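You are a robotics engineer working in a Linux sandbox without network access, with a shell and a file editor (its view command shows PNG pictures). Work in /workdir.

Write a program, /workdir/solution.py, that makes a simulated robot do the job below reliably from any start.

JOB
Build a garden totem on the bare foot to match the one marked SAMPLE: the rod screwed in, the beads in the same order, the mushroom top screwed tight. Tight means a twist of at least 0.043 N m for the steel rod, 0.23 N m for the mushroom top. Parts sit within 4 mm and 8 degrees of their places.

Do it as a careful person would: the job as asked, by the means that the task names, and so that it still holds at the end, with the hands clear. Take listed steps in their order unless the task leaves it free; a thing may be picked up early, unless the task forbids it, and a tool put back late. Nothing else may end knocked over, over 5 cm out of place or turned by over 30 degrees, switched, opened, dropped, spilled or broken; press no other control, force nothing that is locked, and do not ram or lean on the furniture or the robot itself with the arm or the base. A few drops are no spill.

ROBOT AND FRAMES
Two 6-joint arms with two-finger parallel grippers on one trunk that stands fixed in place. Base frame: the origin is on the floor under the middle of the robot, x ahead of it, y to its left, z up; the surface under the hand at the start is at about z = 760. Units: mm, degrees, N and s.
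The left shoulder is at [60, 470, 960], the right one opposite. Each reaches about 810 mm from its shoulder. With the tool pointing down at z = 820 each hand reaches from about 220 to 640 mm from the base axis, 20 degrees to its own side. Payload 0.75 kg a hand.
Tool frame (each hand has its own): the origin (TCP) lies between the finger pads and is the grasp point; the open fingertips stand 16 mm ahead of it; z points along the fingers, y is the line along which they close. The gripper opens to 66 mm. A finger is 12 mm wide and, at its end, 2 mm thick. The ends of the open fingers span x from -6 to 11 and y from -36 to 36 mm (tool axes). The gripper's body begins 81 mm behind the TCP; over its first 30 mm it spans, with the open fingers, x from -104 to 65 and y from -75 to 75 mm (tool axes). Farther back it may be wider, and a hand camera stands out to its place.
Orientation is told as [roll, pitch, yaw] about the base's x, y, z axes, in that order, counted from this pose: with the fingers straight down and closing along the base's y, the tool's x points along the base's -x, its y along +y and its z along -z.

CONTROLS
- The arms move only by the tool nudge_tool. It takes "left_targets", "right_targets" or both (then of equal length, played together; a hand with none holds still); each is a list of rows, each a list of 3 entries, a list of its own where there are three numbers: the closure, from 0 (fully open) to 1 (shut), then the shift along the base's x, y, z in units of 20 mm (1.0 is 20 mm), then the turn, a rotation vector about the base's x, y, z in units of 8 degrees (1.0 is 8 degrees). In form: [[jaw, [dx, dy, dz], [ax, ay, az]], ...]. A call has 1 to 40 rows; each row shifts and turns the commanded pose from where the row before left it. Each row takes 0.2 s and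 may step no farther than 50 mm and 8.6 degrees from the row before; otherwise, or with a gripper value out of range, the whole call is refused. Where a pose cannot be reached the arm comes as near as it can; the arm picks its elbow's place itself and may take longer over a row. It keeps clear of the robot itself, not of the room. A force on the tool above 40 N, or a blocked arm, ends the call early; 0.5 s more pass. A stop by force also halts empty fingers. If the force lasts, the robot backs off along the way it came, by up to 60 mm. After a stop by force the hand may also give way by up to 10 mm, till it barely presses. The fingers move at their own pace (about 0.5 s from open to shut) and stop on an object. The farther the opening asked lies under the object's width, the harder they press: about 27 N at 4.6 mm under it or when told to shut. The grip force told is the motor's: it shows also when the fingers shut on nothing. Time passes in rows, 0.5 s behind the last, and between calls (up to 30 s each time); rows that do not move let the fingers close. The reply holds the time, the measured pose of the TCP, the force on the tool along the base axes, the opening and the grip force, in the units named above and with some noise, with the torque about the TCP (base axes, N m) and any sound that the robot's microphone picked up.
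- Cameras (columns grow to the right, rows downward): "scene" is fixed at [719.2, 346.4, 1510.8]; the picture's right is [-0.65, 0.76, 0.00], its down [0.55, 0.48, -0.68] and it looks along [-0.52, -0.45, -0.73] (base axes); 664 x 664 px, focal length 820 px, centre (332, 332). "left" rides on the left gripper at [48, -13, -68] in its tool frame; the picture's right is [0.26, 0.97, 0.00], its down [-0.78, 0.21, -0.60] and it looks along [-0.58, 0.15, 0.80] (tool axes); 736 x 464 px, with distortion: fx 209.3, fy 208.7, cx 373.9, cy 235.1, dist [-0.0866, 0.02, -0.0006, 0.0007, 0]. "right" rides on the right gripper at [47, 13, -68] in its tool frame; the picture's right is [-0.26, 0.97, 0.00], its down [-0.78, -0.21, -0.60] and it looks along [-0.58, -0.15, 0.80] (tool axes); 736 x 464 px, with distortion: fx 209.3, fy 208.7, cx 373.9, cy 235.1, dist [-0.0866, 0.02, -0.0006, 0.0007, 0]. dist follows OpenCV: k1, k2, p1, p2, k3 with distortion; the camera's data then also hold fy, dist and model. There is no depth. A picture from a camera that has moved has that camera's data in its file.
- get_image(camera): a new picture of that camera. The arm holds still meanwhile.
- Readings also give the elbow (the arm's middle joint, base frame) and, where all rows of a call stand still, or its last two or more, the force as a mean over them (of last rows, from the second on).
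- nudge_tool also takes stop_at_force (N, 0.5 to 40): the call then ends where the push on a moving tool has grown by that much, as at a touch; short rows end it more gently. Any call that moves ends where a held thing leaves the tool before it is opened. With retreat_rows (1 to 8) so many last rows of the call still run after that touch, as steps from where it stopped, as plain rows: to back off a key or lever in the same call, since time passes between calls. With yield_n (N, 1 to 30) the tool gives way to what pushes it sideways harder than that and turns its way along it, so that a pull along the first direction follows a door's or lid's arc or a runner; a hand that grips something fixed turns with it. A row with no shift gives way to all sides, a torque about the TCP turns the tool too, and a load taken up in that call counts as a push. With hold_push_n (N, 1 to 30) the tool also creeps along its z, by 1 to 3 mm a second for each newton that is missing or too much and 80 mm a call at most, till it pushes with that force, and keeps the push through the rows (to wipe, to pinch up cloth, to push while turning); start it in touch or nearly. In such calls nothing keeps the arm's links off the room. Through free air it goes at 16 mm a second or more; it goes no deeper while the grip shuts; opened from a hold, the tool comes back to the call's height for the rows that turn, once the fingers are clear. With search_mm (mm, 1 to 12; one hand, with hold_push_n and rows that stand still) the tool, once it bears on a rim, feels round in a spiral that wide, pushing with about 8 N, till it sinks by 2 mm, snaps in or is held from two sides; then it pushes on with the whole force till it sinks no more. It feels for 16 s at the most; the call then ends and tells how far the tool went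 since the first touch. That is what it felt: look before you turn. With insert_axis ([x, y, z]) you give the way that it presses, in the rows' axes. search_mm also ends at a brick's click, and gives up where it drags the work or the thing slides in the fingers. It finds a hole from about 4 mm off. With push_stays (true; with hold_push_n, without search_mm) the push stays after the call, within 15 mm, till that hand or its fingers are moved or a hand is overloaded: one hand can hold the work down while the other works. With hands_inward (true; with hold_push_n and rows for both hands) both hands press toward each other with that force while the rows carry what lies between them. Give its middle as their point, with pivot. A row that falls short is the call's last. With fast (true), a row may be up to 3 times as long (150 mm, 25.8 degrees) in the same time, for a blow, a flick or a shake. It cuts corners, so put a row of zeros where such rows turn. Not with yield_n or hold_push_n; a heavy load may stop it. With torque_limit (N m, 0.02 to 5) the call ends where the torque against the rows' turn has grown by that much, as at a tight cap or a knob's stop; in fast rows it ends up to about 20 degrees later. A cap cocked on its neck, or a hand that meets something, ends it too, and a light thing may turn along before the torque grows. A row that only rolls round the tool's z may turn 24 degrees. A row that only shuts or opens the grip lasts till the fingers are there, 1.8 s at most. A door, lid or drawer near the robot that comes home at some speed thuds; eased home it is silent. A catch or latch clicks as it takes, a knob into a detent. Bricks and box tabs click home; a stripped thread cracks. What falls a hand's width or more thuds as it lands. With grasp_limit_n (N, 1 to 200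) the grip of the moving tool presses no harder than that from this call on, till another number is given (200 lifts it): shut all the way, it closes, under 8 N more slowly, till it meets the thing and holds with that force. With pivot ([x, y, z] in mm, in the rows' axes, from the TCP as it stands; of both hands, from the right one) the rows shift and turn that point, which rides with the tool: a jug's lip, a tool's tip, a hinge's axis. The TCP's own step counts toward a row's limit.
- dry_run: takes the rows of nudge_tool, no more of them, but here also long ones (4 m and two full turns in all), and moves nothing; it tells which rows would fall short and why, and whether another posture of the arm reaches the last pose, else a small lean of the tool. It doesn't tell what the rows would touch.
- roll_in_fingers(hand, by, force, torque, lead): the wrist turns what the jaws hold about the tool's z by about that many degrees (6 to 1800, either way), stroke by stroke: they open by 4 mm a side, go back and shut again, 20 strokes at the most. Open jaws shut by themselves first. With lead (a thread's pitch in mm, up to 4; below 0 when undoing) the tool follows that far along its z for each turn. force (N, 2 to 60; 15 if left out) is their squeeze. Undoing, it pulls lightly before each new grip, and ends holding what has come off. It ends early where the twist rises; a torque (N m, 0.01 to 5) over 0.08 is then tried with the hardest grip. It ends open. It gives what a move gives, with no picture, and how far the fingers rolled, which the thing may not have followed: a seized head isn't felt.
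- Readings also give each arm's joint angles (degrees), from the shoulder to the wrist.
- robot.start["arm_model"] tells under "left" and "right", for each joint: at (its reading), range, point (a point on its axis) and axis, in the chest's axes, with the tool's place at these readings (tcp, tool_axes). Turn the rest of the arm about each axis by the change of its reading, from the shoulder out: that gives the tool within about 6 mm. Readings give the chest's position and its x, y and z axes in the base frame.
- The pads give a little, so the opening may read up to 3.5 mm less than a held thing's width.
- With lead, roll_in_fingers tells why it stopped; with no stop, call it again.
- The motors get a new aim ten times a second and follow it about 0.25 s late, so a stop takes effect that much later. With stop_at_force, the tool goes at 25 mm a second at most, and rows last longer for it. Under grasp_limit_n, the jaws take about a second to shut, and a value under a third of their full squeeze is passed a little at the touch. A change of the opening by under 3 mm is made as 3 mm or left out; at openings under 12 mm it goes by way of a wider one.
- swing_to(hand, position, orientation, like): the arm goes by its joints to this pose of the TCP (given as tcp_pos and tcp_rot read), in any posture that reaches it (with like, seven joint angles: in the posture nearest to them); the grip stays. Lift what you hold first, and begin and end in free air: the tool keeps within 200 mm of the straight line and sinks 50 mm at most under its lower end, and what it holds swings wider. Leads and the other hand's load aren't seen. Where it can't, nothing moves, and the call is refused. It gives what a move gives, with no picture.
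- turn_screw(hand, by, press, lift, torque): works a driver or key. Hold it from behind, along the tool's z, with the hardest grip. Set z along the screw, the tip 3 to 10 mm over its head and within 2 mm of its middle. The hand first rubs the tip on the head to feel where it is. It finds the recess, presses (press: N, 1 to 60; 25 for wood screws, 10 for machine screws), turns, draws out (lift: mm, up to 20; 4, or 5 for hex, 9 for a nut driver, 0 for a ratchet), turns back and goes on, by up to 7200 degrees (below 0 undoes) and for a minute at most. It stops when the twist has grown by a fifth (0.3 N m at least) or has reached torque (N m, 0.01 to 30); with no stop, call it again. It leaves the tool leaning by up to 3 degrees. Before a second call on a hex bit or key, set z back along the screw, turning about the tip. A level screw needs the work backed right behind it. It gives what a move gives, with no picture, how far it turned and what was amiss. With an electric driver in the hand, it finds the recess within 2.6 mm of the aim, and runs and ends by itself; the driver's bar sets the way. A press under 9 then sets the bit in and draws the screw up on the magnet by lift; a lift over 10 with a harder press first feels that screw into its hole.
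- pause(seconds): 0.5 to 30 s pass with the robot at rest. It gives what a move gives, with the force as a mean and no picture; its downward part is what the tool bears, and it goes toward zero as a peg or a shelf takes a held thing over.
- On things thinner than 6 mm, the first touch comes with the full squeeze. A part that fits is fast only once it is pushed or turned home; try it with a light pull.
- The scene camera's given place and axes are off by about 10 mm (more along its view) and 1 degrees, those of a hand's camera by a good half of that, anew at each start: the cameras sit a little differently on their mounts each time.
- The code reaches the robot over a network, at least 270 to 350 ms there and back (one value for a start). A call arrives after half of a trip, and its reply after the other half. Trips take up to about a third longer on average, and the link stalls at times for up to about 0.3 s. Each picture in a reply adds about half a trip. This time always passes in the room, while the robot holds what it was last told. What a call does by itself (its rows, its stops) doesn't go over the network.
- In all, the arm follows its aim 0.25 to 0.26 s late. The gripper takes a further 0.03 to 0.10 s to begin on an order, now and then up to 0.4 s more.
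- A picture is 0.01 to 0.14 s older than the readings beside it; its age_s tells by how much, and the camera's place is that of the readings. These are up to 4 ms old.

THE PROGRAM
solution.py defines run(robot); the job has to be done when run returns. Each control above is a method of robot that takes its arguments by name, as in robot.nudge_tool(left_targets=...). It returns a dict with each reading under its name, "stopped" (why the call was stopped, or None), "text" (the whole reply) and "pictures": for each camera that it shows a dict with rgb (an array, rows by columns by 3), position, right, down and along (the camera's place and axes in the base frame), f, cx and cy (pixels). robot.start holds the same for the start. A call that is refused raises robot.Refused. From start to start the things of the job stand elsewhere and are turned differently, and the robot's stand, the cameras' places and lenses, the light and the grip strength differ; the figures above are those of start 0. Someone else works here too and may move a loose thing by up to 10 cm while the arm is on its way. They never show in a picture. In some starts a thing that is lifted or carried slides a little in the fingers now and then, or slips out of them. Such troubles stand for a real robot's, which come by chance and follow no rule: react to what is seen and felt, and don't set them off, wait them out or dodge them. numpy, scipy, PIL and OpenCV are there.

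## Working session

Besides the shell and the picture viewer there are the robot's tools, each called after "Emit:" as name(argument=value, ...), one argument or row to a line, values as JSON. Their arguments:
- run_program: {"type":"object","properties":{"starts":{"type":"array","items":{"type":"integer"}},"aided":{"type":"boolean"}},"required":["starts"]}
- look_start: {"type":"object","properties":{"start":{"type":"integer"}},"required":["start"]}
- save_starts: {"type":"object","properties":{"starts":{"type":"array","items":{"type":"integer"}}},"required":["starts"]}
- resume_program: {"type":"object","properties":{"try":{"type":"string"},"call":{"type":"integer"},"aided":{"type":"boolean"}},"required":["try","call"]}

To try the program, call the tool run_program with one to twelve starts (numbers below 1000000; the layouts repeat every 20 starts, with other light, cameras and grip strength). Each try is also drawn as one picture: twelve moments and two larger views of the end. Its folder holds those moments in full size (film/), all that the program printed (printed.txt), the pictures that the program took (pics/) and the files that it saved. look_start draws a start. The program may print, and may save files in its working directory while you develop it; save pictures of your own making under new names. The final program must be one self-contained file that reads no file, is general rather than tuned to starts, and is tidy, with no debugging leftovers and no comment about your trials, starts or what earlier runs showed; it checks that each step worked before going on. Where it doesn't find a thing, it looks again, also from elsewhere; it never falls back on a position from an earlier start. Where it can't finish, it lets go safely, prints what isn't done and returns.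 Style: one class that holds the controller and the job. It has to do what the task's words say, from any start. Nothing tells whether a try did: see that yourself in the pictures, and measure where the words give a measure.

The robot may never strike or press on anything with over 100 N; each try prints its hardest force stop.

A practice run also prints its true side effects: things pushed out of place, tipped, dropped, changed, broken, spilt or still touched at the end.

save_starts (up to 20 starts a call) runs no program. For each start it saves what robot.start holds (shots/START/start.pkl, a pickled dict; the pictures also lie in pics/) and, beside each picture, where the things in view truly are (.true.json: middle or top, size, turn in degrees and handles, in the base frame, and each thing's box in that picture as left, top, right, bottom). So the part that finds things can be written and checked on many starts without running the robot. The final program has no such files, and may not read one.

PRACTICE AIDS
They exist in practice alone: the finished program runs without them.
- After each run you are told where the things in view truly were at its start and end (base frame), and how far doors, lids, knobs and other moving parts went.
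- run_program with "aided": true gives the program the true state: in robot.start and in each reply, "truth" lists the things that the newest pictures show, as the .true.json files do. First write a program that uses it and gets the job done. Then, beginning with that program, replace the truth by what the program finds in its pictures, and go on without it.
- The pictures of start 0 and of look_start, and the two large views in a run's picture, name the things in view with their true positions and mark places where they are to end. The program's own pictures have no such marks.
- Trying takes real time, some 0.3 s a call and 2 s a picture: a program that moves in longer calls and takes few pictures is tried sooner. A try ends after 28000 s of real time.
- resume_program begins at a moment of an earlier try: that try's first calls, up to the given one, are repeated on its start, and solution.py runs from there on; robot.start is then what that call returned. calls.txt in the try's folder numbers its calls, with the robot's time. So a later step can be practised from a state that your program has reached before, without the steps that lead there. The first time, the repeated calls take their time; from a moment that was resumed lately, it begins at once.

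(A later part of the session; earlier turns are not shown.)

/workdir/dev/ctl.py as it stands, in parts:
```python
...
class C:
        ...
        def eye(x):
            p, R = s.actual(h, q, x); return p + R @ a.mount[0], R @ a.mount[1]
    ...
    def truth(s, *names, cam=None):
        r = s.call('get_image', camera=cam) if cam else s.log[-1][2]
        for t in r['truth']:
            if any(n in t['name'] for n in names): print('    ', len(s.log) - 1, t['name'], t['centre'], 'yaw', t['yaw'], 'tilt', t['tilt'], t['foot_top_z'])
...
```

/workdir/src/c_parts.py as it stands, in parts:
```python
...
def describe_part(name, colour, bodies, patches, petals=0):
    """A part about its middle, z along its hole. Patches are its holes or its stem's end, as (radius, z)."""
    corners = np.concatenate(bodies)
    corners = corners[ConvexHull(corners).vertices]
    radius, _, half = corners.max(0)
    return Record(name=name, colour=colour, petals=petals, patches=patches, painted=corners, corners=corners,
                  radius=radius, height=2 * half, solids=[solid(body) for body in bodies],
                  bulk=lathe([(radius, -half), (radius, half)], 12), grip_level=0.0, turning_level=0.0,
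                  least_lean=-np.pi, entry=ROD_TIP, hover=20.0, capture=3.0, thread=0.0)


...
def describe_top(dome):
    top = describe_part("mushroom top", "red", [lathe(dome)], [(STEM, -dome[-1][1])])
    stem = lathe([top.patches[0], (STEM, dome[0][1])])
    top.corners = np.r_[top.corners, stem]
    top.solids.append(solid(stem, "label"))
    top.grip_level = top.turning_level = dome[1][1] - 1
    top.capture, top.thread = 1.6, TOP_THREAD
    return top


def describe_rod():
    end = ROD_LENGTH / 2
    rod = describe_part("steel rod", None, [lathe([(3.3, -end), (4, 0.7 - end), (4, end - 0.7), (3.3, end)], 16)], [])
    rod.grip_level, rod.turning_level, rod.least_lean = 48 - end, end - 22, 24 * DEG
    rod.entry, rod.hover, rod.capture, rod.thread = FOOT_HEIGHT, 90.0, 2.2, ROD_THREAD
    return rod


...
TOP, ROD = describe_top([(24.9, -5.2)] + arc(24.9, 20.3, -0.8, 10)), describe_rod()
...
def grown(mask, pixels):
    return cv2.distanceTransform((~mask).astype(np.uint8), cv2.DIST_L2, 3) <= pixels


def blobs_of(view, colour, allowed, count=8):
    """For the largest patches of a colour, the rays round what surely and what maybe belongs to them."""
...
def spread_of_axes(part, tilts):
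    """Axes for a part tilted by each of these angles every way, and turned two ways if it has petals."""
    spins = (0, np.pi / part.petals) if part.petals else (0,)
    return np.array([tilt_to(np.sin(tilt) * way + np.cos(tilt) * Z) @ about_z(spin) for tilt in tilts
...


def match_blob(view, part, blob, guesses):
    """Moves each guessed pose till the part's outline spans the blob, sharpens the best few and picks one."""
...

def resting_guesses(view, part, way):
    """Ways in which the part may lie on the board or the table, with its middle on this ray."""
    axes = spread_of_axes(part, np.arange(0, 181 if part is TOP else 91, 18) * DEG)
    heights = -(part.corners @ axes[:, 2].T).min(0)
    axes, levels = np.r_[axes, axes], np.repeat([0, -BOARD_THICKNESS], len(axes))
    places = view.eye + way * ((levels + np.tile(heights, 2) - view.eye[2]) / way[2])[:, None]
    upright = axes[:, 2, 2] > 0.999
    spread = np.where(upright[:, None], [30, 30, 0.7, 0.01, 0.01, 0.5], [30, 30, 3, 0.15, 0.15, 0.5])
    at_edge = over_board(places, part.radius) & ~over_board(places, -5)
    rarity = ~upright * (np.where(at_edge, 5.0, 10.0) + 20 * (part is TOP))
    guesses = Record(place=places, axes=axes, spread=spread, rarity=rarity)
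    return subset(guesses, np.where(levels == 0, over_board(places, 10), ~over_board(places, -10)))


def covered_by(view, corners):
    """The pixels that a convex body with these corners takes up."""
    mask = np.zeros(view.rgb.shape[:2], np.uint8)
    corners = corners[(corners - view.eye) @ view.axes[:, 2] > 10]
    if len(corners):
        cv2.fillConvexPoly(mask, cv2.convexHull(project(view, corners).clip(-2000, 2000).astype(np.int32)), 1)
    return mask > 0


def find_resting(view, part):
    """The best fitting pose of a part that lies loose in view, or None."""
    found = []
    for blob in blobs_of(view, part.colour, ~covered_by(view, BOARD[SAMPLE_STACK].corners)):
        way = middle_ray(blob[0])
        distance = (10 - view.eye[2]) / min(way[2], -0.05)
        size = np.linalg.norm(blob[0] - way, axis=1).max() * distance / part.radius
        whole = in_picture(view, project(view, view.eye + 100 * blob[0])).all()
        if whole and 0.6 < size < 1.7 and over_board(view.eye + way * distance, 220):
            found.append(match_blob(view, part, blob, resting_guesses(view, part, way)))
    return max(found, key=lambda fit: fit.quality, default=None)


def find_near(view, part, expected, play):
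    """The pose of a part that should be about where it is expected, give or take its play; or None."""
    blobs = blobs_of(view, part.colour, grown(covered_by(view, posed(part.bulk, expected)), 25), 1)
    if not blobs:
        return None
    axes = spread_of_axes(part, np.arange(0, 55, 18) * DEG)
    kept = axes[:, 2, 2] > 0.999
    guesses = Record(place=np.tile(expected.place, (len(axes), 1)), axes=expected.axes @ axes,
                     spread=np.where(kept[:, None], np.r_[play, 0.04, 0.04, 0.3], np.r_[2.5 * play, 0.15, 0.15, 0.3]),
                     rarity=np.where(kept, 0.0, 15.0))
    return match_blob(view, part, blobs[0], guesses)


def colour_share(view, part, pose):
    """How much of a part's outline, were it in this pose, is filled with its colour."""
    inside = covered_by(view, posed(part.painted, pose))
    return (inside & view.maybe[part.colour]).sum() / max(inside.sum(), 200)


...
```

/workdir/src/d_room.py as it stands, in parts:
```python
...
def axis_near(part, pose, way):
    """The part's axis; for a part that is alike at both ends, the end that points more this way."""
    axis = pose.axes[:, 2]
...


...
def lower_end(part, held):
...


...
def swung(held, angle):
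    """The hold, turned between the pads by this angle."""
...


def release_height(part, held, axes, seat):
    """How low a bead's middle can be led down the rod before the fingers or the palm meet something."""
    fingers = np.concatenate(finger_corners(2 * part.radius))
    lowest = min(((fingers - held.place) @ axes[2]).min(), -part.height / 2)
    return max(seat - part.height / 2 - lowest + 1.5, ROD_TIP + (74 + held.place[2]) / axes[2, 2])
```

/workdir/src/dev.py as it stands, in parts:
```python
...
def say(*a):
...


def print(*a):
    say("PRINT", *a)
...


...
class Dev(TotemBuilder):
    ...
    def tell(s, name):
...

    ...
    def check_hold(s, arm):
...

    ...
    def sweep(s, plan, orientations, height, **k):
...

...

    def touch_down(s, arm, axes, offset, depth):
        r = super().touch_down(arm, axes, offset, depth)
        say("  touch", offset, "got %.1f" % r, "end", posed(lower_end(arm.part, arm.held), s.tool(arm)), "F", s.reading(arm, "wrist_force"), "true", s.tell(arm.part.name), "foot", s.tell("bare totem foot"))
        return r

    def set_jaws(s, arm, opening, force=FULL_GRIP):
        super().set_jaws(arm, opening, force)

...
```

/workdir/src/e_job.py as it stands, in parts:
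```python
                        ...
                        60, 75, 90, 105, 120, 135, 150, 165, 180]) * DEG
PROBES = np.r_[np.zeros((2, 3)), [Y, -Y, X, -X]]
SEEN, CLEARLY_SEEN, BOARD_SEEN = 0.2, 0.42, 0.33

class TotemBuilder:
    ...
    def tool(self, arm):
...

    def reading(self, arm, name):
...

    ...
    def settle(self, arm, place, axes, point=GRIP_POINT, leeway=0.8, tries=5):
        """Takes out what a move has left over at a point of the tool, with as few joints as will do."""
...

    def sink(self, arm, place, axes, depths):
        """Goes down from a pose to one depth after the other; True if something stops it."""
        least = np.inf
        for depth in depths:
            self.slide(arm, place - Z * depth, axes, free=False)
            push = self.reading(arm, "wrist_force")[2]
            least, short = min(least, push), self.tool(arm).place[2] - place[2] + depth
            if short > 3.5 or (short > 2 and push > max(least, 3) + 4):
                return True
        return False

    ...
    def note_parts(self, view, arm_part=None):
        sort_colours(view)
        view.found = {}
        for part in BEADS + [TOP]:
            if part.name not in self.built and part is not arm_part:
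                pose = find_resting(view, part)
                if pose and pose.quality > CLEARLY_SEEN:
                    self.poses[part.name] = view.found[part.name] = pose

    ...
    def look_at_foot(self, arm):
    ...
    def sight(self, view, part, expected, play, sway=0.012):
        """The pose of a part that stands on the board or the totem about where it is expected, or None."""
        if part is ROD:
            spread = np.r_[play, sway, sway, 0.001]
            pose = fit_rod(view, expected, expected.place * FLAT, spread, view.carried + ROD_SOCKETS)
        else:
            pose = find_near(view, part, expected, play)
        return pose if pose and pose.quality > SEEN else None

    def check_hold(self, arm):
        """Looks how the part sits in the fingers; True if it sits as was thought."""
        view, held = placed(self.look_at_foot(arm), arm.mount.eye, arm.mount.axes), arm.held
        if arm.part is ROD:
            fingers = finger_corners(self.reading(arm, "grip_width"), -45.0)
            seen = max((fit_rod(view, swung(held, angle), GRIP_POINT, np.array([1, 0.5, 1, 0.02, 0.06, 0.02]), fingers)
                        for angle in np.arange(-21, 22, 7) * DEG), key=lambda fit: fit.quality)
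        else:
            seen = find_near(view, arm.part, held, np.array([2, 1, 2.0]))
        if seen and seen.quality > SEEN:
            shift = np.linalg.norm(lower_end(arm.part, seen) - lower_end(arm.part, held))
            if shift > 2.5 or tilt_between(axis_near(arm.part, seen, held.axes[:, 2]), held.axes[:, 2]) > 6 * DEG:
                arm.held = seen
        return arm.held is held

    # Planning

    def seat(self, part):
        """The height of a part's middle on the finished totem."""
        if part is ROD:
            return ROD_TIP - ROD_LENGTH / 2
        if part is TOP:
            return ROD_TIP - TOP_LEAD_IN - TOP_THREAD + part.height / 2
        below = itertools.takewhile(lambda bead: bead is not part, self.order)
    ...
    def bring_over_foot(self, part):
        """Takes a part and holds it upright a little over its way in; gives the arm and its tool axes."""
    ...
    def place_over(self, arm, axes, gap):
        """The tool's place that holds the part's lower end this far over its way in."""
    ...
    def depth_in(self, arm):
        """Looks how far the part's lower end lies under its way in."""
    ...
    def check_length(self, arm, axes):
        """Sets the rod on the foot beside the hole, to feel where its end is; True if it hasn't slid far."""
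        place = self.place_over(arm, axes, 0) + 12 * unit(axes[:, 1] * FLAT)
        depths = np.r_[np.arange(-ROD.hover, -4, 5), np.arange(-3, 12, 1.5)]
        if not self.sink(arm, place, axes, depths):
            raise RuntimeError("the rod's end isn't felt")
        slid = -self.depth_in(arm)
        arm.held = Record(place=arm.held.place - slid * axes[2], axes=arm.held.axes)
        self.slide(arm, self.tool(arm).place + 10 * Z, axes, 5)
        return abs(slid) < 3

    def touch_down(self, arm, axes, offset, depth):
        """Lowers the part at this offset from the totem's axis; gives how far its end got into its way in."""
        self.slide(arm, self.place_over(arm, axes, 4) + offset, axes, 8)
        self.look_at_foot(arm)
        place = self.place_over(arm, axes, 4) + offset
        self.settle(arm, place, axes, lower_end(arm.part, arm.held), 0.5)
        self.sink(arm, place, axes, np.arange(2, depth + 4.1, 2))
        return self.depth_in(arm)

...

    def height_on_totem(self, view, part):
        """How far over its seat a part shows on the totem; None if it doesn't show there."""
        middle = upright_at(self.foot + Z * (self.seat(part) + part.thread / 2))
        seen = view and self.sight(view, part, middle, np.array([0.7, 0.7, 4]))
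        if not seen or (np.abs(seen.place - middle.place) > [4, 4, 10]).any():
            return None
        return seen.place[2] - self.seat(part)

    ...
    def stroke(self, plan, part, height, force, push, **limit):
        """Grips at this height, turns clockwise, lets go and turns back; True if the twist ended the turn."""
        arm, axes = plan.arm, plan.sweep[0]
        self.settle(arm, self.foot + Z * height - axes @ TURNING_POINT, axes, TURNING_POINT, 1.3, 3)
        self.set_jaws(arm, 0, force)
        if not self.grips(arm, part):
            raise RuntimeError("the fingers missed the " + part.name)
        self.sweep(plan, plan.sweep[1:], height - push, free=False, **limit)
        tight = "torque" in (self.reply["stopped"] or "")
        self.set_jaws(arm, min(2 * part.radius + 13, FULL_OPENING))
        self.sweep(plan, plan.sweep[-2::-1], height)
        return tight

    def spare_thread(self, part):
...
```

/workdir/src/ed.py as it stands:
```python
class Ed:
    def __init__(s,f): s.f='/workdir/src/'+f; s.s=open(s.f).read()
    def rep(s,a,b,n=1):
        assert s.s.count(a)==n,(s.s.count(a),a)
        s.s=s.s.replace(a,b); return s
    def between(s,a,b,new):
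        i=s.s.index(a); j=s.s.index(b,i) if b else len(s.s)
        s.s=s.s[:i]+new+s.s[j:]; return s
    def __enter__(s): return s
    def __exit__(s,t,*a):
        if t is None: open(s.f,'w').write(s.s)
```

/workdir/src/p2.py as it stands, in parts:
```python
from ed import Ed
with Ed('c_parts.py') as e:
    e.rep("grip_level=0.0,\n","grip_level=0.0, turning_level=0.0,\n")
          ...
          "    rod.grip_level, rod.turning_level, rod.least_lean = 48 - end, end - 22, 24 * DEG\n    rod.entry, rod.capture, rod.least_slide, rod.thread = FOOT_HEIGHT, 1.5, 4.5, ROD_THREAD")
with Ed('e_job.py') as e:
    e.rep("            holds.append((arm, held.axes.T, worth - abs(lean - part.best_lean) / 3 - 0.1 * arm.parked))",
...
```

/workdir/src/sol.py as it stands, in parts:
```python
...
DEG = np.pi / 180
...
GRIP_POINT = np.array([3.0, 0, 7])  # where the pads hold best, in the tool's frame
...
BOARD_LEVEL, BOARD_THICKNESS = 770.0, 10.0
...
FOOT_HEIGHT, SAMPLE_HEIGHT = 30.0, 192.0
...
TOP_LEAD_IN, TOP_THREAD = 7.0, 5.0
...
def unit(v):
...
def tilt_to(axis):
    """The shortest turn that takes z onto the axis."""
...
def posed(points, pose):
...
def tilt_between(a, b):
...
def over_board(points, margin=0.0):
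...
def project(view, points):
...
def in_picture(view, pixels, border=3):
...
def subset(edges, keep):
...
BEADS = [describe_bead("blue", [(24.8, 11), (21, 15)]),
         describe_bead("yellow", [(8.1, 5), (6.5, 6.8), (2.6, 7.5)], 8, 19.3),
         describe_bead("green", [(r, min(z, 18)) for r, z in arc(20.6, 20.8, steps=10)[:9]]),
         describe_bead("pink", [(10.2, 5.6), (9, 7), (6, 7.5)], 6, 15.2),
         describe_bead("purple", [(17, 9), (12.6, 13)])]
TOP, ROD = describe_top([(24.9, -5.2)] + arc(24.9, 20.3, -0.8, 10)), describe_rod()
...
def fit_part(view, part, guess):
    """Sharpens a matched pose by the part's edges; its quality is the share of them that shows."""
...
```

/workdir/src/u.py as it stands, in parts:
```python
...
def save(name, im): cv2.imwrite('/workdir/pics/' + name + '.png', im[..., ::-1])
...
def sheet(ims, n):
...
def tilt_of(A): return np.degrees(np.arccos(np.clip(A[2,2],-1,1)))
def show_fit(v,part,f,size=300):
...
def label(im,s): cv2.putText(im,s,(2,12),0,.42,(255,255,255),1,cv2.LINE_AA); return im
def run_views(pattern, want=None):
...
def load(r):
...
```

```bash
cd /workdir/runs; awk '$1>=250 && $1<=262' 024_start18/log.txt | cut -c1-200; echo; awk '$1>=385 && $1<=452' 024_start18/log.txt | grep -v "held\|view_spot" | sed 's/dq \[[^]]*\] foot \[[^]]*\] cpu [0-9.]*//' | cut -c1-210; echo;  awk '$1>=335 && $1<=385' 024_start9/log.txt | grep -v "held\|view_spot" | sed 's/dq \[[^]]*\] foot \[[^]]*\] cpu [0-9.]*//' | cut -c1-210
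```

```text
 251   426   look right q0.40 at [  0.4   1.  172.4] dq [ 0.1 -0.2  0.5 -1.  -1.  -0.3] foot [-0.  -0.1] cpu 0.4 | ye [-0.1 -0.6 -0.7] t0/0 q0.52; gr [-0.7  0.4  0.1] t0/0 q0.58; pi [-0.1 -2.3 -0.5] t
 251   426      held blue bead est [ -0.5  -0.1 165.6] t0 true [  1.   0. 166.] t0 y69 foot [ 0.  0. 15.] t0 y-91 w 48.4
 251   426   touch [0. 0. 0.] got 13.4 end [ -0.4  -0.1 150.6] F [ 8.7 10.8 -0.4] true [  1.   0. 166.] t0 y69 foot [ 0.  0. 15.] t0 y-91
 254   434   let_go right 199.00 -> None 
 255   434   look right q0.43 at [  1.3   1.4 199.2] dq [ 0.1 -0.2  0.5 -1.  -0.9 -0.3] foot [-0.2 -0.1] cpu 0.6 | ye [ 0.3 -0.6 -0.6] t0/0 q0.48; gr [-0.6  0.5 -0.1] t0/0 q0.56; pi [ 0.3 -1.3 -0.6] t
 255   434   sight view blue bead pose([-0.2 -0.1 45. ] z[0.0, 0.0, 1.0]) [0.7 0.7 4. ] -> None | true [ 1.  1. 45.] t0 y70
 255   434 PRINT Trouble: the blue bead doesn't show on the totem
 257   438   recover -> None 
 259   441   look right q0.41 at [-28.6 -42.4 150.3] dq [ 0.2 -0.2  0.5 -1.  -1.  -0.2] foot [-0.2  0.1] cpu 0.6 | ye [ 0.2 -0.1 -0.7] t0/0 q0.59; gr [-0.6  0.2 -0. ] t0/0 q0.59; pu [ 0.2 -0.9 -0. ] t
 259   441   view_spot [ 0.  0. 45.] 190 0.44 -> view 
 259   441   sight view blue bead pose([-0.2  0.1 45. ] z[0.0, 0.0, 1.0]) [0.7 0.7 4. ] -> pose([-0.  -0.1 45.2] z[-0.02, -0.01, 1.0] q0.41) | true [ 1.  1. 45.] t0 y70
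 259   441 == STEP add yellow bead
 259   441   grasp yellow bead right pose pose([-59.8 104.9   7.3] z[0.0, 0.0, 1.0] q0.59) true [-60. 105.   8.] t0 y179 q [59.3 47.5 71.6  1.3 36.7 -0.5] lean 24 lack 6.0 ease 1.0
 262   449   look right q0.35 at [-61.5 105.3  86.7] dq [ 0.1 -0.2  0.5 -1.  -0.9 -0.2] foot [-0.1 -0.2] cpu 0.2 | ye [-0.1 -0.5 -0.2] t0/0 q0.62

 386   655   look left q0.31 at [130.1 191.8  79.9]  | mu [0.2 1.  0.8] t127/131 q0.57
 388   658   look left q0.25 at [139.4 188.9  41.8]  | mu [0.7 1.2 0.1] t127/131 q0.48
 391   661   look left q0.23 at [143.1 187.5  14.5]  | 
 391   661   approach mushroom top -> None | true [141. 181.  11.] t131 y-69
 393   668   look left q0.45 at [ 78.9 229.4 205.1]  | mu [-2.   1.5  4.2] t92/131 q0.58
 393   668   grasp mushroom top left pose pose([139.  182.5  15.2] z[-0.08, 1.0, -0.04] q0.58) true [141. 181.  11.] t131 y-69 q [-18.6  54.3  71.1 -68.7  52.9 -69.8] lean 39 lack 0.0 ease 0.6
 396   676   look left q0.41 at [136.9 187.5  82. ]  | mu [ 0.8 -0.2 -0.4] t127/131 q0.54
 396   676   approach mushroom top -> None | true [141. 181.  11.] t131 y-69
 396   676   grasp mushroom top left pose pose([141.8 180.8  10.6] z[0.31, 0.73, -0.61] q0.54) true [141. 181.  11.] t131 y-69 q [-21.   57.3  58.  -47.3  59.7 -68.8] lean 90 lack 0.0 ease 0.7
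 399   680   look left q0.37 at [132.3 189.2  77.9]  | mu [ 0.5  0.2 -0. ] t127/131 q0.55
 401   683   look left q0.26 at [137.7 188.2  40.2]  | mu [ 1.7  2.5 -2.7] t70/131 q0.45
 401   683   approach mushroom top -> None | true [141. 181.  11.] t131 y-69
 401   683   grasp mushroom top left pose pose([142.7 183.5   8.3] z[0.23, 0.91, 0.34] q0.45) true [141. 181.  11.] t131 y-69 q [-23.2  56.2  57.5 -37.3  57.9 -74.3] lean 39 lack 0.7 ease 0.7
 404   687   look left q0.31 at [130.2 189.3  74. ]  | mu [ 0.3  0.1 -0.1] t127/131 q0.53
 404   687   approach mushroom top -> None | true [141. 181.  11.] t131 y-69
 404   687   grasp mushroom top left pose pose([141.3 181.1  10.9] z[0.28, 0.74, -0.61] q0.53) true [141. 181.  11.] t131 y-69 q [-21.3  54.8  63.3 -48.9  54.4 -67.9] lean 89 lack 0.0 ease 0.7
 407   691   look left q0.35 at [129.1 190.1  78.3]  | mu [ 0.3  0.  -0.1] t127/131 q0.52
 409   693   look left q0.26 at [136.9 187.3  41.3]  | mu [ 1.7  2.6 -2.9] t68/131 q0.46
 409   693   approach mushroom top -> None | true [141. 181.  11.] t131 y-69
 409   693   pick_up mushroom top RAISED the mushroom top doesn't keep still
 409   693 PRINT Trouble: the mushroom top doesn't keep still
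 411   696   recover -> None 
 413   702   look left q0.57 at [-18.9  36.2 276.7]  | mu [-2.1 -0.8  3. ] t50/131 q0.55
 413   702   sight view mushroom top pose([  0.2  -0.  174. ] z[0.0, 0.0, 1.0]) [0.7 0.7 4. ] -> None | true [141. 181.  11.] t131 y-69
 413   702   grasp mushroom top left pose pose([138.9 180.2  14. ] z[-0.62, 0.47, 0.63] q0.55) true [141. 181.  11.] t131 y-69 q [-32.8  44.8  78.8  -5.1  25.5  10.1] lean -19 lack 0.0 ease 1.0
 416   708   look left q0.43 at [136.5 177.8  84. ]  | mu [-1.4  0.4  1.3] t127/131 q0.46
 416   708   approach mushroom top -> None | true [141. 181.  11.] t131 y-69
 416   708   grasp mushroom top left pose pose([139.6 181.4  12.3] z[0.23, 0.76, -0.61] q0.46) true [141. 181.  11.] t131 y-69 q [-21.2  56.2  59.5 -45.9  58.9 -74.7] lean 90 lack 0.0 ease 0.7
 419   717   look left q0.35 at [132.9 190.1  82. ]  | mu [ 0.9 -0.4  0.1] t127/131 q0.57
 421   719   look left q0.26 at [139.3 186.9  40. ]  | mu [ 1.1  0.  -0.3] t127/131 q0.46
 423   722   look left q0.23 at [142.8 185.6  15.3]  | 
 423   722   approach mushroom top -> None | true [141. 181.  11.] t131 y-69
 425   728   look left q0.43 at [ 79.5 229.9 202.5]  | mu [-0.4 -0.2  0.6] t128/131 q0.64
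 425   728   grasp mushroom top left pose pose([140.6 180.8  11.6] z[0.28, 0.74, -0.62] q0.64) true [141. 181.  11.] t131 y-69 q [-20.9  57.7  56.6 -46.1  61.5 -72.1] lean 90 lack 0.0 ease 0.7
 428   736   look left q0.36 at [132.2 189.   80.5]  | mu [ 0.7 -0.4 -0.5] t127/131 q0.53
 430   739   look left q0.27 at [139.6 187.8  39.8]  | mu [ 1.8  2.4 -2.7] t69/131 q0.49
 430   739   approach mushroom top -> None | true [141. 181.  11.] t131 y-69
 430   739   grasp mushroom top left pose pose([142.8 183.4   8.3] z[0.26, 0.9, 0.35] q0.49) true [141. 181.  11.] t131 y-69 q [-23.4  58.2  52.9 -35.   62.2 -76.6] lean 39 lack 0.0 ease 0.7
 433   743   look left q0.33 at [134.2 189.2  76. ]  | mu [ 0.4  0.1 -0.8] t127/131 q0.50
 433   743   approach mushroom top -> None | true [141. 181.  11.] t131 y-69
 433   743   grasp mushroom top left pose pose([141.4 181.1  10.2] z[0.29, 0.74, -0.61] q0.50) true [141. 181.  11.] t131 y-69 q [-21.2  55.4  62.2 -48.7  55.5 -67.9] lean 89 lack 0.0 ease 0.7
 436   747   look left q0.36 at [128.7 189.7  73. ]  | mu [ 0.4 -0.  -0.4] t127/131 q0.52
 438   749   look left q0.24 at [137.9 188.1  40.1]  | mu [ 0.9  0.2 -0.3] t128/131 q0.48
 440   751   look left q0.22 at [141.5 186.6  15.1]  | mu [ 0.6  0.7 -0.1] t127/131 q0.43
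 440   751   approach mushroom top -> pose([142.  187.   15.5] z[-0.0, -0.64, -0.77]) | true [141. 181.  11.] t131 y-69
 442   756   pick_up mushroom top -> left | true [134. 184.  49.] t130 y-69
 444   763   look left q0.25 at [-116.6    0.2   56.8]  | 
 449   772   let_go left 98.25 -> None 
 449   772   set_down left -> None 
 451   777   look left q0.50 at [-121.4   35.6  219.3]  | mu [-0.2  0.1 -0.2] t52/49 q0.71
 451   777   grasp mushroom top right pose pose([-107.2  -10.9   21.8] z[0.7, -0.38, 0.6] q0.71) true [-107.  -11.   22.] t49 y5 q [51.5 38.3 85.3 16.6 58.  69.4] lean 40 lack 0.0 ease 0.6

 344   688   look right q0.44 at [ -2.2  -2.7 174.4]  | 
 344   688   touch [0. 0. 0.] got 10.2 end [  0.1  -0.3 153.8] F [0.3 0.4 2.8] true [  2.   0. 166.] t0 y-164 foot [ 1.  0. 15.] t0 y-91
 347   695   let_go right 199.00 -> None 
 348   695   look right q0.39 at [ -2.    2.7 199.7]  | 
 348   695   sight view purple bead pose([  0.   0. 139.] z[0.0, 0.0, 1.0]) [0.7 0.7 4. ] -> pose([ -0.    0.3 139.4] z[-0.02, -0.02, 1.0] q0.35) | true [  1.   1. 139.] t0 y-164
 348   695 == STEP add mushroom top
 348   695   grasp mushroom top left pose pose([-85.3  20.6  19.8] z[-0.0, 0.0, 1.0] q0.61) true [-86.  20.  20.] t0 y1 q [-53.   40.3  85.2  28.5  37.2 -58. ] lean 24 lack 0.0 ease 0.8
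 352   708   look left q0.46 at [-86.5  18.   91. ]  | mu [-1.2  0.2 -0.6] t33/0 q0.72
 352   708   approach mushroom top -> None | true [-86.  20.  20.] t0 y1
 352   708   grasp mushroom top left pose pose([-87.2  20.2  19.4] z[-0.56, -0.03, 0.83] q0.72) true [-86.  20.  20.] t0 y1 q [-49.1  43.4  76.2   6.9  49.2 108.7] lean 25 lack 0.0 ease 0.8
 355   717   look left q0.41 at [-94.7  30.6  88.2]  | mu [-0.  -0.1 -0.8] t0/0 q0.66
 355   717   approach mushroom top -> None | true [-86.  20.  20.] t0 y1
 355   717   grasp mushroom top left pose pose([-86.   19.9  19.2] z[-0.0, -0.0, 1.0] q0.66) true [-86.  20.  20.] t0 y1 q [-50.5  38.7  88.6  19.4  30.2 -35.1] lean 24 lack 0.0 ease 0.8
 358   726   look left q0.44 at [-85.5  19.7  89.9]  | mu [-0.4 -0.6 -0.4] t21/0 q0.69
 358   726   approach mushroom top -> None | true [-86.  20.  20.] t0 y1
 358   726   grasp mushroom top left pose pose([-86.4  19.4  19.6] z[-0.34, -0.15, 0.93] q0.69) true [-86.  20.  20.] t0 y1 q [ -63.2   52.6   70.7   55.7   66.3 -116.9] lean 24 lack 0.0 ease 0.5
 361   734   look left q0.38 at [-88.7  18.9  91.4]  | 
 361   734   approach mushroom top -> None | true [-86.  20.  20.] t0 y1
 363   739   look left q0.57 at [-107.2   65.9  222.7]  | mu [ 0.8 -0.2 -0.7] t0/0 q0.66
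 363   739   grasp mushroom top left pose pose([-85.2  19.8  19.3] z[0.0, -0.0, 1.0] q0.66) true [-86.  20.  20.] t0 y1 q [-50.4  38.7  88.3  19.   30.9 -34.7] lean 25 lack 0.0 ease 0.8
 366   745   look left q0.44 at [-83.3  21.   88.5]  | mu [-1.  -0.  -1.1] t37/0 q0.70
 366   745   approach mushroom top -> None | true [-86.  20.  20.] t0 y1
 366   745   grasp mushroom top left pose pose([-87.   20.   18.9] z[-0.61, 0.03, 0.8] q0.70) true [-86.  20.  20.] t0 y1 q [-49.7  42.8  77.8   9.9  47.3 115.9] lean 24 lack 0.0 ease 0.7
 369   754   look left q0.38 at [-91.6  29.3  86.6]  | mu [ 0.1 -0.2 -0.9] t0/0 q0.68
 369   754   approach mushroom top -> None | true [-86.  20.  20.] t0 y1
 369   754   pick_up mushroom top RAISED the mushroom top doesn't keep still
 369   754 PRINT Trouble: the mushroom top doesn't keep still
 371   757   recover -> None 
 373   762   look left q0.57 at [-26.5  49.2 277.1]  | 
 373   762   sight view mushroom top pose([  0.5   0.1 174. ] z[0.0, 0.0, 1.0]) [0.7 0.7 4. ] -> None | true [-86.  20.  20.] t0 y1
 373   762   grasp mushroom top left pose pose([-85.9  19.8  19.1] z[0.0, -0.0, 1.0] q0.68) true [-86.  20.  20.] t0 y1 q [-50.6  38.7  88.5  19.3  30.7 -35. ] lean 25 lack 0.0 ease 0.8
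 376   768   look left q0.45 at [-86.   20.9  91.1]  | mu [-0.9  0.5 -0.9] t38/0 q0.71
 376   768   approach mushroom top -> None | true [-86.  20.  20.] t0 y1
 376   768   grasp mushroom top left pose pose([-86.9  20.5  19.1] z[-0.56, 0.29, 0.78] q0.71) true [-86.  20.  20.] t0 y1 q [-49.1  42.2  78.9   8.2  45.9 151.1] lean 25 lack 0.0 ease 0.6
 379   778   look left q0.42 at [-90.2  25.9  87.5]  | mu [-0.3  0.2 -0.8] t0/0 q0.76
 379   778   approach mushroom top -> None | true [-86.  20.  20.] t0 y1
 379   778   grasp mushroom top left pose pose([-86.3  20.2  19.2] z[-0.0, 0.0, 1.0] q0.76) true [-86.  20.  20.] t0 y1 q [-52.8  40.2  85.5  27.9  36.5 -57.5] lean 24 lack 0.0 ease 0.8
 382   788   look left q0.45 at [-86.8  22.5  90.1]  | mu [-0.1 -0.4  0.5] t0/0 q0.51
 384   791   look left q0.44 at [-85.4  20.4  51.5]  | mu [-0.7 -0.4  0.6] t0/0 q0.55
```

```bash
cd /workdir/src && cat > t23.py <<'EOF'
from u import *
R={r.tag:r for r in run_views('024_*')}
ims=[]
def refit(v,part,p,A,sp=(1,1,.5,.01,.01,.3)):
    return fit_part(v,part,Record(place=p,axes=A,spread=np.array(sp),state=np.zeros(6)))
for tag in ['024/9:352','024/9:358','024/9:366','024/9:361','024/9:382']:
    r=R[tag]; v=load(r); f=refit(v,TOP,r.truth['mushroom top']['p'],np.eye(3)); ims.append(label(show_fit(v,TOP,f),tag+' q%.2f'%f.quality))
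for tag in ['024/18:391','024/18:401','024/18:393','024/18:413','024/18:425']:
    r=R[tag]; v=load(r); f=refit(v,TOP,np.array([141,181,11.]),tilt_to(unit(np.array([.28,.74,-.65]))),(1,1,.5,.05,.05,.05)); ims.append(label(show_fit(v,TOP,f),tag+' q%.2f'%f.quality))
for tag in ['024/10:160','024/10:162','024/10:179','024/18:255','024/18:259']:
    r=R[tag]; v=load(r); f=refit(v,BEADS[0],r.truth['blue bead']['p'],np.eye(3)); ims.append(label(show_fit(v,BEADS[0],f),tag+' q%.2f'%f.quality))
save('a',sheet(ims,5))
EOF
python3 t23.py
```

```text
(no output)
```

View /workdir/pics/a.png

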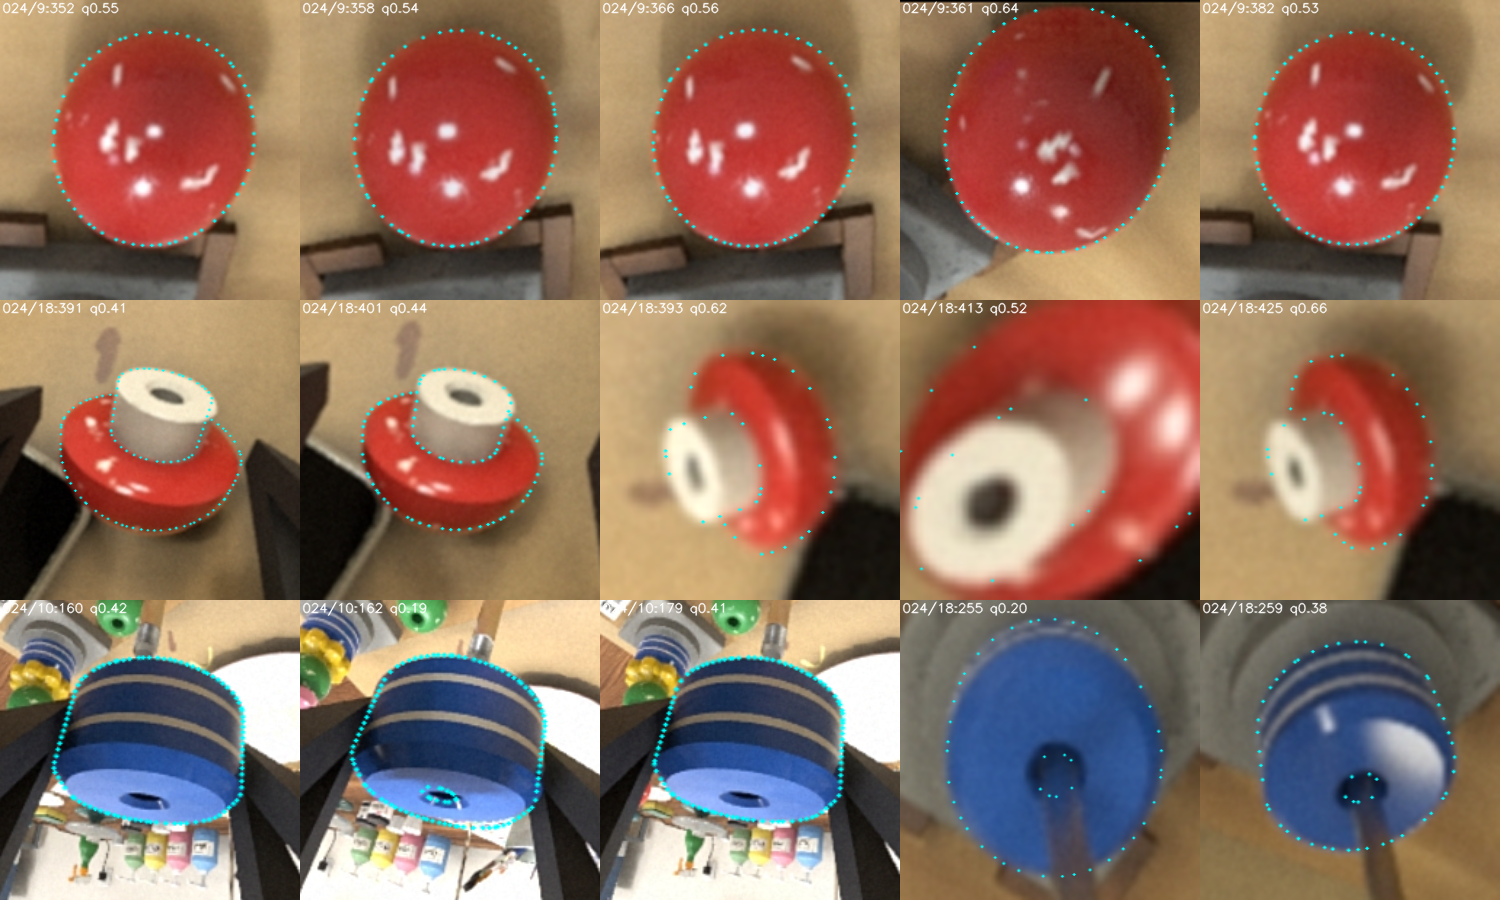

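```bash
cd /workdir/src && cat > /tmp/e2.py <<'EOF'
import sys; sys.path.insert(0,'/workdir/src')
from ed import Ed
with Ed('c_parts.py') as e:
    e.rep("hover=20.0, capture=3.0, thread=0.0)", "hover=20.0, capture=3.0, thread=0.0, steadiness=10.0)")
    e.rep("top.capture, top.thread = 1.6, TOP_THREAD","top.capture, top.thread, top.steadiness = 1.6, TOP_THREAD, 30.0")
    e.rep("rod.capture, rod.thread = FOOT_HEIGHT, 90.0, 2.2,","rod.capture, rod.thread = FOOT_HEIGHT, 90.0, 3.2,")
    e.between("def resting_guesses(","def covered_by",'''def resting_guesses(view, part, way, known):
    """Ways in which the part may lie on the board or the table, with its middle on this ray."""
    axes = spread_of_axes(part, np.arange(0, 181 if part is TOP else 91, 18) * DEG)
    heights = -(part.corners @ axes[:, 2].T).min(0)
    axes, levels = np.r_[axes, axes], np.repeat([0, -BOARD_THICKNESS], len(axes))
    places = view.eye + way * ((levels + np.tile(heights, 2) - view.eye[2]) / way[2])[:, None]
    upright, at_edge = axes[:, 2, 2] > 0.999, over_board(places, part.radius) & ~over_board(places, -5)
    spread = np.where(upright[:, None], [30, 30, 0.7, 0.01, 0.01, 0.5], [30, 30, 3, 0.15, 0.15, 0.5])
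    rarity = ~upright * (part.steadiness - 5 * at_edge + 30 * (part is TOP) * (axes[:, 2, 2] > 0.7))
    if known and part is TOP:
        rarity -= 15 * (axes[..., 2] @ known.axes[:, 2] > 0.97) * (np.linalg.norm(places - known.place, axis=1) < 12)
    guesses = Record(place=places, axes=axes, spread=spread, rarity=rarity)
    return subset(guesses, np.where(levels == 0, over_board(places, 10), ~over_board(places, -10)))


''')
    e.rep("def find_resting(view, part):","def find_resting(view, part, known):")
    e.rep("resting_guesses(view, part, way)))","resting_guesses(view, part, way, known)))")
    e.between("def find_near(","def colour_share",'''def find_near(view, part, expected, play):
    """The pose of a part that should be about where it is expected, give or take its play."""
    axes = spread_of_axes(part, np.arange(0, 55, 18) * DEG)
    kept = axes[:, 2, 2] > 0.999
    guesses = Record(place=np.tile(expected.place, (len(axes), 1)), axes=expected.axes @ axes,
                     spread=np.where(kept[:, None], np.r_[play, 0.04, 0.04, 0.3], np.r_[2.5 * play, 0.15, 0.15, 0.3]),
                     rarity=~kept * 1.5 * part.steadiness, state=np.zeros((len(axes), 6)))
    best = fit_part(view, part, subset(guesses, 0))
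    for blob in blobs_of(view, part.colour, grown(covered_by(view, posed(part.bulk, expected)), 25), 1):
        other = match_blob(view, part, blob, guesses)
        best = other if other.quality > best.quality + 0.05 else best
    return best


''')
with Ed('d_room.py') as e:
    e.rep("def release_height(",'''def likely_holds(part, held):
    """The hold as it is thought to be, then ways in which it may be a little off."""
    if part is ROD:
        step = part.capture / np.linalg.norm(lower_end(part, held) - GRIP_POINT)
        return [swung(held, k * step) for k in (0, 0, 1, -1, 2, -2, 3, -3)]
    return [Record(place=held.place + way * part.capture, axes=held.axes) for way in (0, 0, X, -X, Y, -Y)]


def release_height(''')
with Ed('e_job.py') as e:
    e.rep("PROBES = np.r_[np.zeros((2, 3)), [Y, -Y, X, -X]]\n","")
    e.between("    def sink(self","    def set_jaws",'''    def sink(self, arm, place, axes, depths):
        """Goes down from a pose to one depth after the other, till something holds the tool back."""
        for depth in depths:
            self.slide(arm, place - Z * depth, axes, free=False)
            short = self.tool(arm).place[2] - place[2] + depth
            if short > 6 or (short > 4 and self.reading(arm, "wrist_force")[2] > 12):
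                return

''')
    e.rep('''                pose = find_resting(view, part)
                if pose and pose.quality > CLEARLY_SEEN:
''','''                known = self.poses.get(part.name)
                pose = find_resting(view, part, known)
                again = pose and known and np.linalg.norm(pose.place - known.place) < 3
                if pose and pose.quality > CLEARLY_SEEN - 0.1 * bool(again):
''')
    e.rep("return pose if pose and pose.quality > SEEN else None","return pose if pose.quality > SEEN else None")
    e.between("        if seen and seen.quality > SEEN:","    # Planning",'''        shift = np.linalg.norm(lower_end(arm.part, seen) - lower_end(arm.part, held))
        tilt = tilt_between(axis_near(arm.part, seen, held.axes[:, 2]), held.axes[:, 2])
        if seen.quality > SEEN and (tilt > 12 * DEG if arm.part is ROD else tilt > 6 * DEG or shift > 2.5):
            arm.held = seen
        return arm.held is held

''')
    e.rep("for angle in np.arange(-21, 22, 7) * DEG)","for angle in np.arange(-32, 33, 8) * DEG)")
    e.between("        depths = np.r_[np.arange(-ROD.hover","        slid = ",'''        self.sink(arm, place, axes, np.r_[np.arange(-ROD.hover, 0, 4), 0, 2, 4])
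''')
    e.between("    def touch_down(self","    def height_on_totem",'''    def touch_down(self, arm, axes, depth):
        """Lowers the part on the totem's axis; gives how far its end got into its way in."""
        self.slide(arm, self.place_over(arm, axes, 4), axes, 8)
        self.look_at_foot(arm)
        self.settle(arm, self.place_over(arm, axes, 4), axes, lower_end(arm.part, arm.held), 0.5)
        self.sink(arm, self.place_over(arm, axes, 0), axes, np.arange(-2, depth + 1, 2))
        return self.depth_in(arm)

    def enter(self, part, depth, enough):
        """Feeds a part's lower end into the foot or onto the rod, feeling about if it doesn't go at once."""
        arm, axes = self.bring_over_foot(part)
        held = arm.held
        for arm.held in likely_holds(part, held):
            upright = axes @ held.axes @ arm.held.axes.T
            if self.touch_down(arm, upright, depth) > enough:
                return arm, upright
            arm.held = held
            self.slide(arm, self.tool(arm).place + 20 * Z, upright, 8)
            if not self.check_hold(arm):
                break
        raise RuntimeError("the " + part.name + " doesn't go in")

''')
    e.rep('''        self.sweep(plan, plan.sweep[-2::-1], height)
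        return tight
''','''        reached = np.argmax([(axes * self.tool(arm).axes).sum() for axes in plan.sweep])
        self.sweep(plan, plan.sweep[max(reached - 1, 0)::-1], height)
        return tight
''')
with Ed('dev.py') as e:
    e.between("    def touch_down(s","    def set_jaws",'''    def sink(s, arm, place, axes, depths):
        s.shorts = []; inner = s.slide
        def slide(a, p, *r, **k):
            inner(a, p, *r, **k); s.shorts.append("%.1f/%d" % (s.tool(a).place[2] - p[2], s.reading(a, "wrist_force")[2]))
        s.slide = slide
        try: super().sink(arm, place, axes, depths)
        finally: del s.slide; say("     sink", *s.shorts)

    def touch_down(s, arm, axes, depth):
        r = super().touch_down(arm, axes, depth)
        say("  touch got %.1f" % r, "end", posed(lower_end(arm.part, arm.held), s.tool(arm)), "true", s.tell(arm.part.name), "foot", s.tell("bare totem foot"))
        return r

''')
EOF
python3 /tmp/e2.py && python3 mk.py && cat > t24.py <<'EOF'
from u import *
import sys
np.set_printoptions(precision=1)
# replay the top's detection with tracking
for pat in ['024_start9','024_start18','020_start*']:
  known=None; last=None; n=bad=miss=0
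  for r in run_views(pat,lambda r:'mushroom top' in r.truth and r.part!='mushroom top' and 'mushroom top' not in r.built and r.quality>.2):
    if r.dir!=last: known=None; last=r.dir
    t=r.truth['mushroom top']
    if t['p'][2]>60 or (pat.startswith('020') and np.linalg.norm(t['p']-r.eye)>200): continue
    v=load(r); p=find_resting(v,TOP,known)
    again=p and known and np.linalg.norm(p.place-known.place)<3
    if p and p.quality>.42-.1*bool(again):
        known=p; n+=1
        if abs(tilt_of(p.axes)-t['tilt'])>10 or np.linalg.norm(p.place-t['p'])>4: bad+=1; print(r.tag,'d%d'%np.linalg.norm(t['p']-r.eye),p.place-t['p'],'t%d/%d q%.2f'%(tilt_of(p.axes),t['tilt'],p.quality))
    elif np.linalg.norm(t['p']-r.eye)<180 and in_picture(v,project(v,t['p']),50): miss+=1; print(r.tag,'miss',p and p.quality)
  print(pat,n,bad,miss)
EOF
time python3 t24.py
```

```text
024/9:221 miss 0.277322705387797
024/9:275 miss None
024/9:277 miss None
024/9:361 miss None
024_start9 13 0 4
024/18:9 d578 [-5.9 -0.6  3.1] t108/131 q0.51
024/18:12 d451 [-3.1 -3.   3.8] t111/131 q0.46
024/18:115 d415 [-6.7 -5.2  2.3] t124/131 q0.48
024/18:227 d423 [-4.3 -2.8  2.5] t131/131 q0.58
024/18:259 d394 [-6.  -4.   1.3] t129/131 q0.45
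024/18:330 d339 [-1.7 -1.4  2.2] t56/131 q0.48
024/18:360 d332 [-1.9 -1.3  2.2] t51/131 q0.53
024/18:380 d325 [-1.7 -1.6  2. ] t53/131 q0.49
024_start18 47 8 0
020/1:123 miss 0.1812335249310562
020/13:576 miss 0.22237511544204863
020_start* 26 0 2
real	0m22.918s
user	0m22.377s
sys	0m0.483s
```

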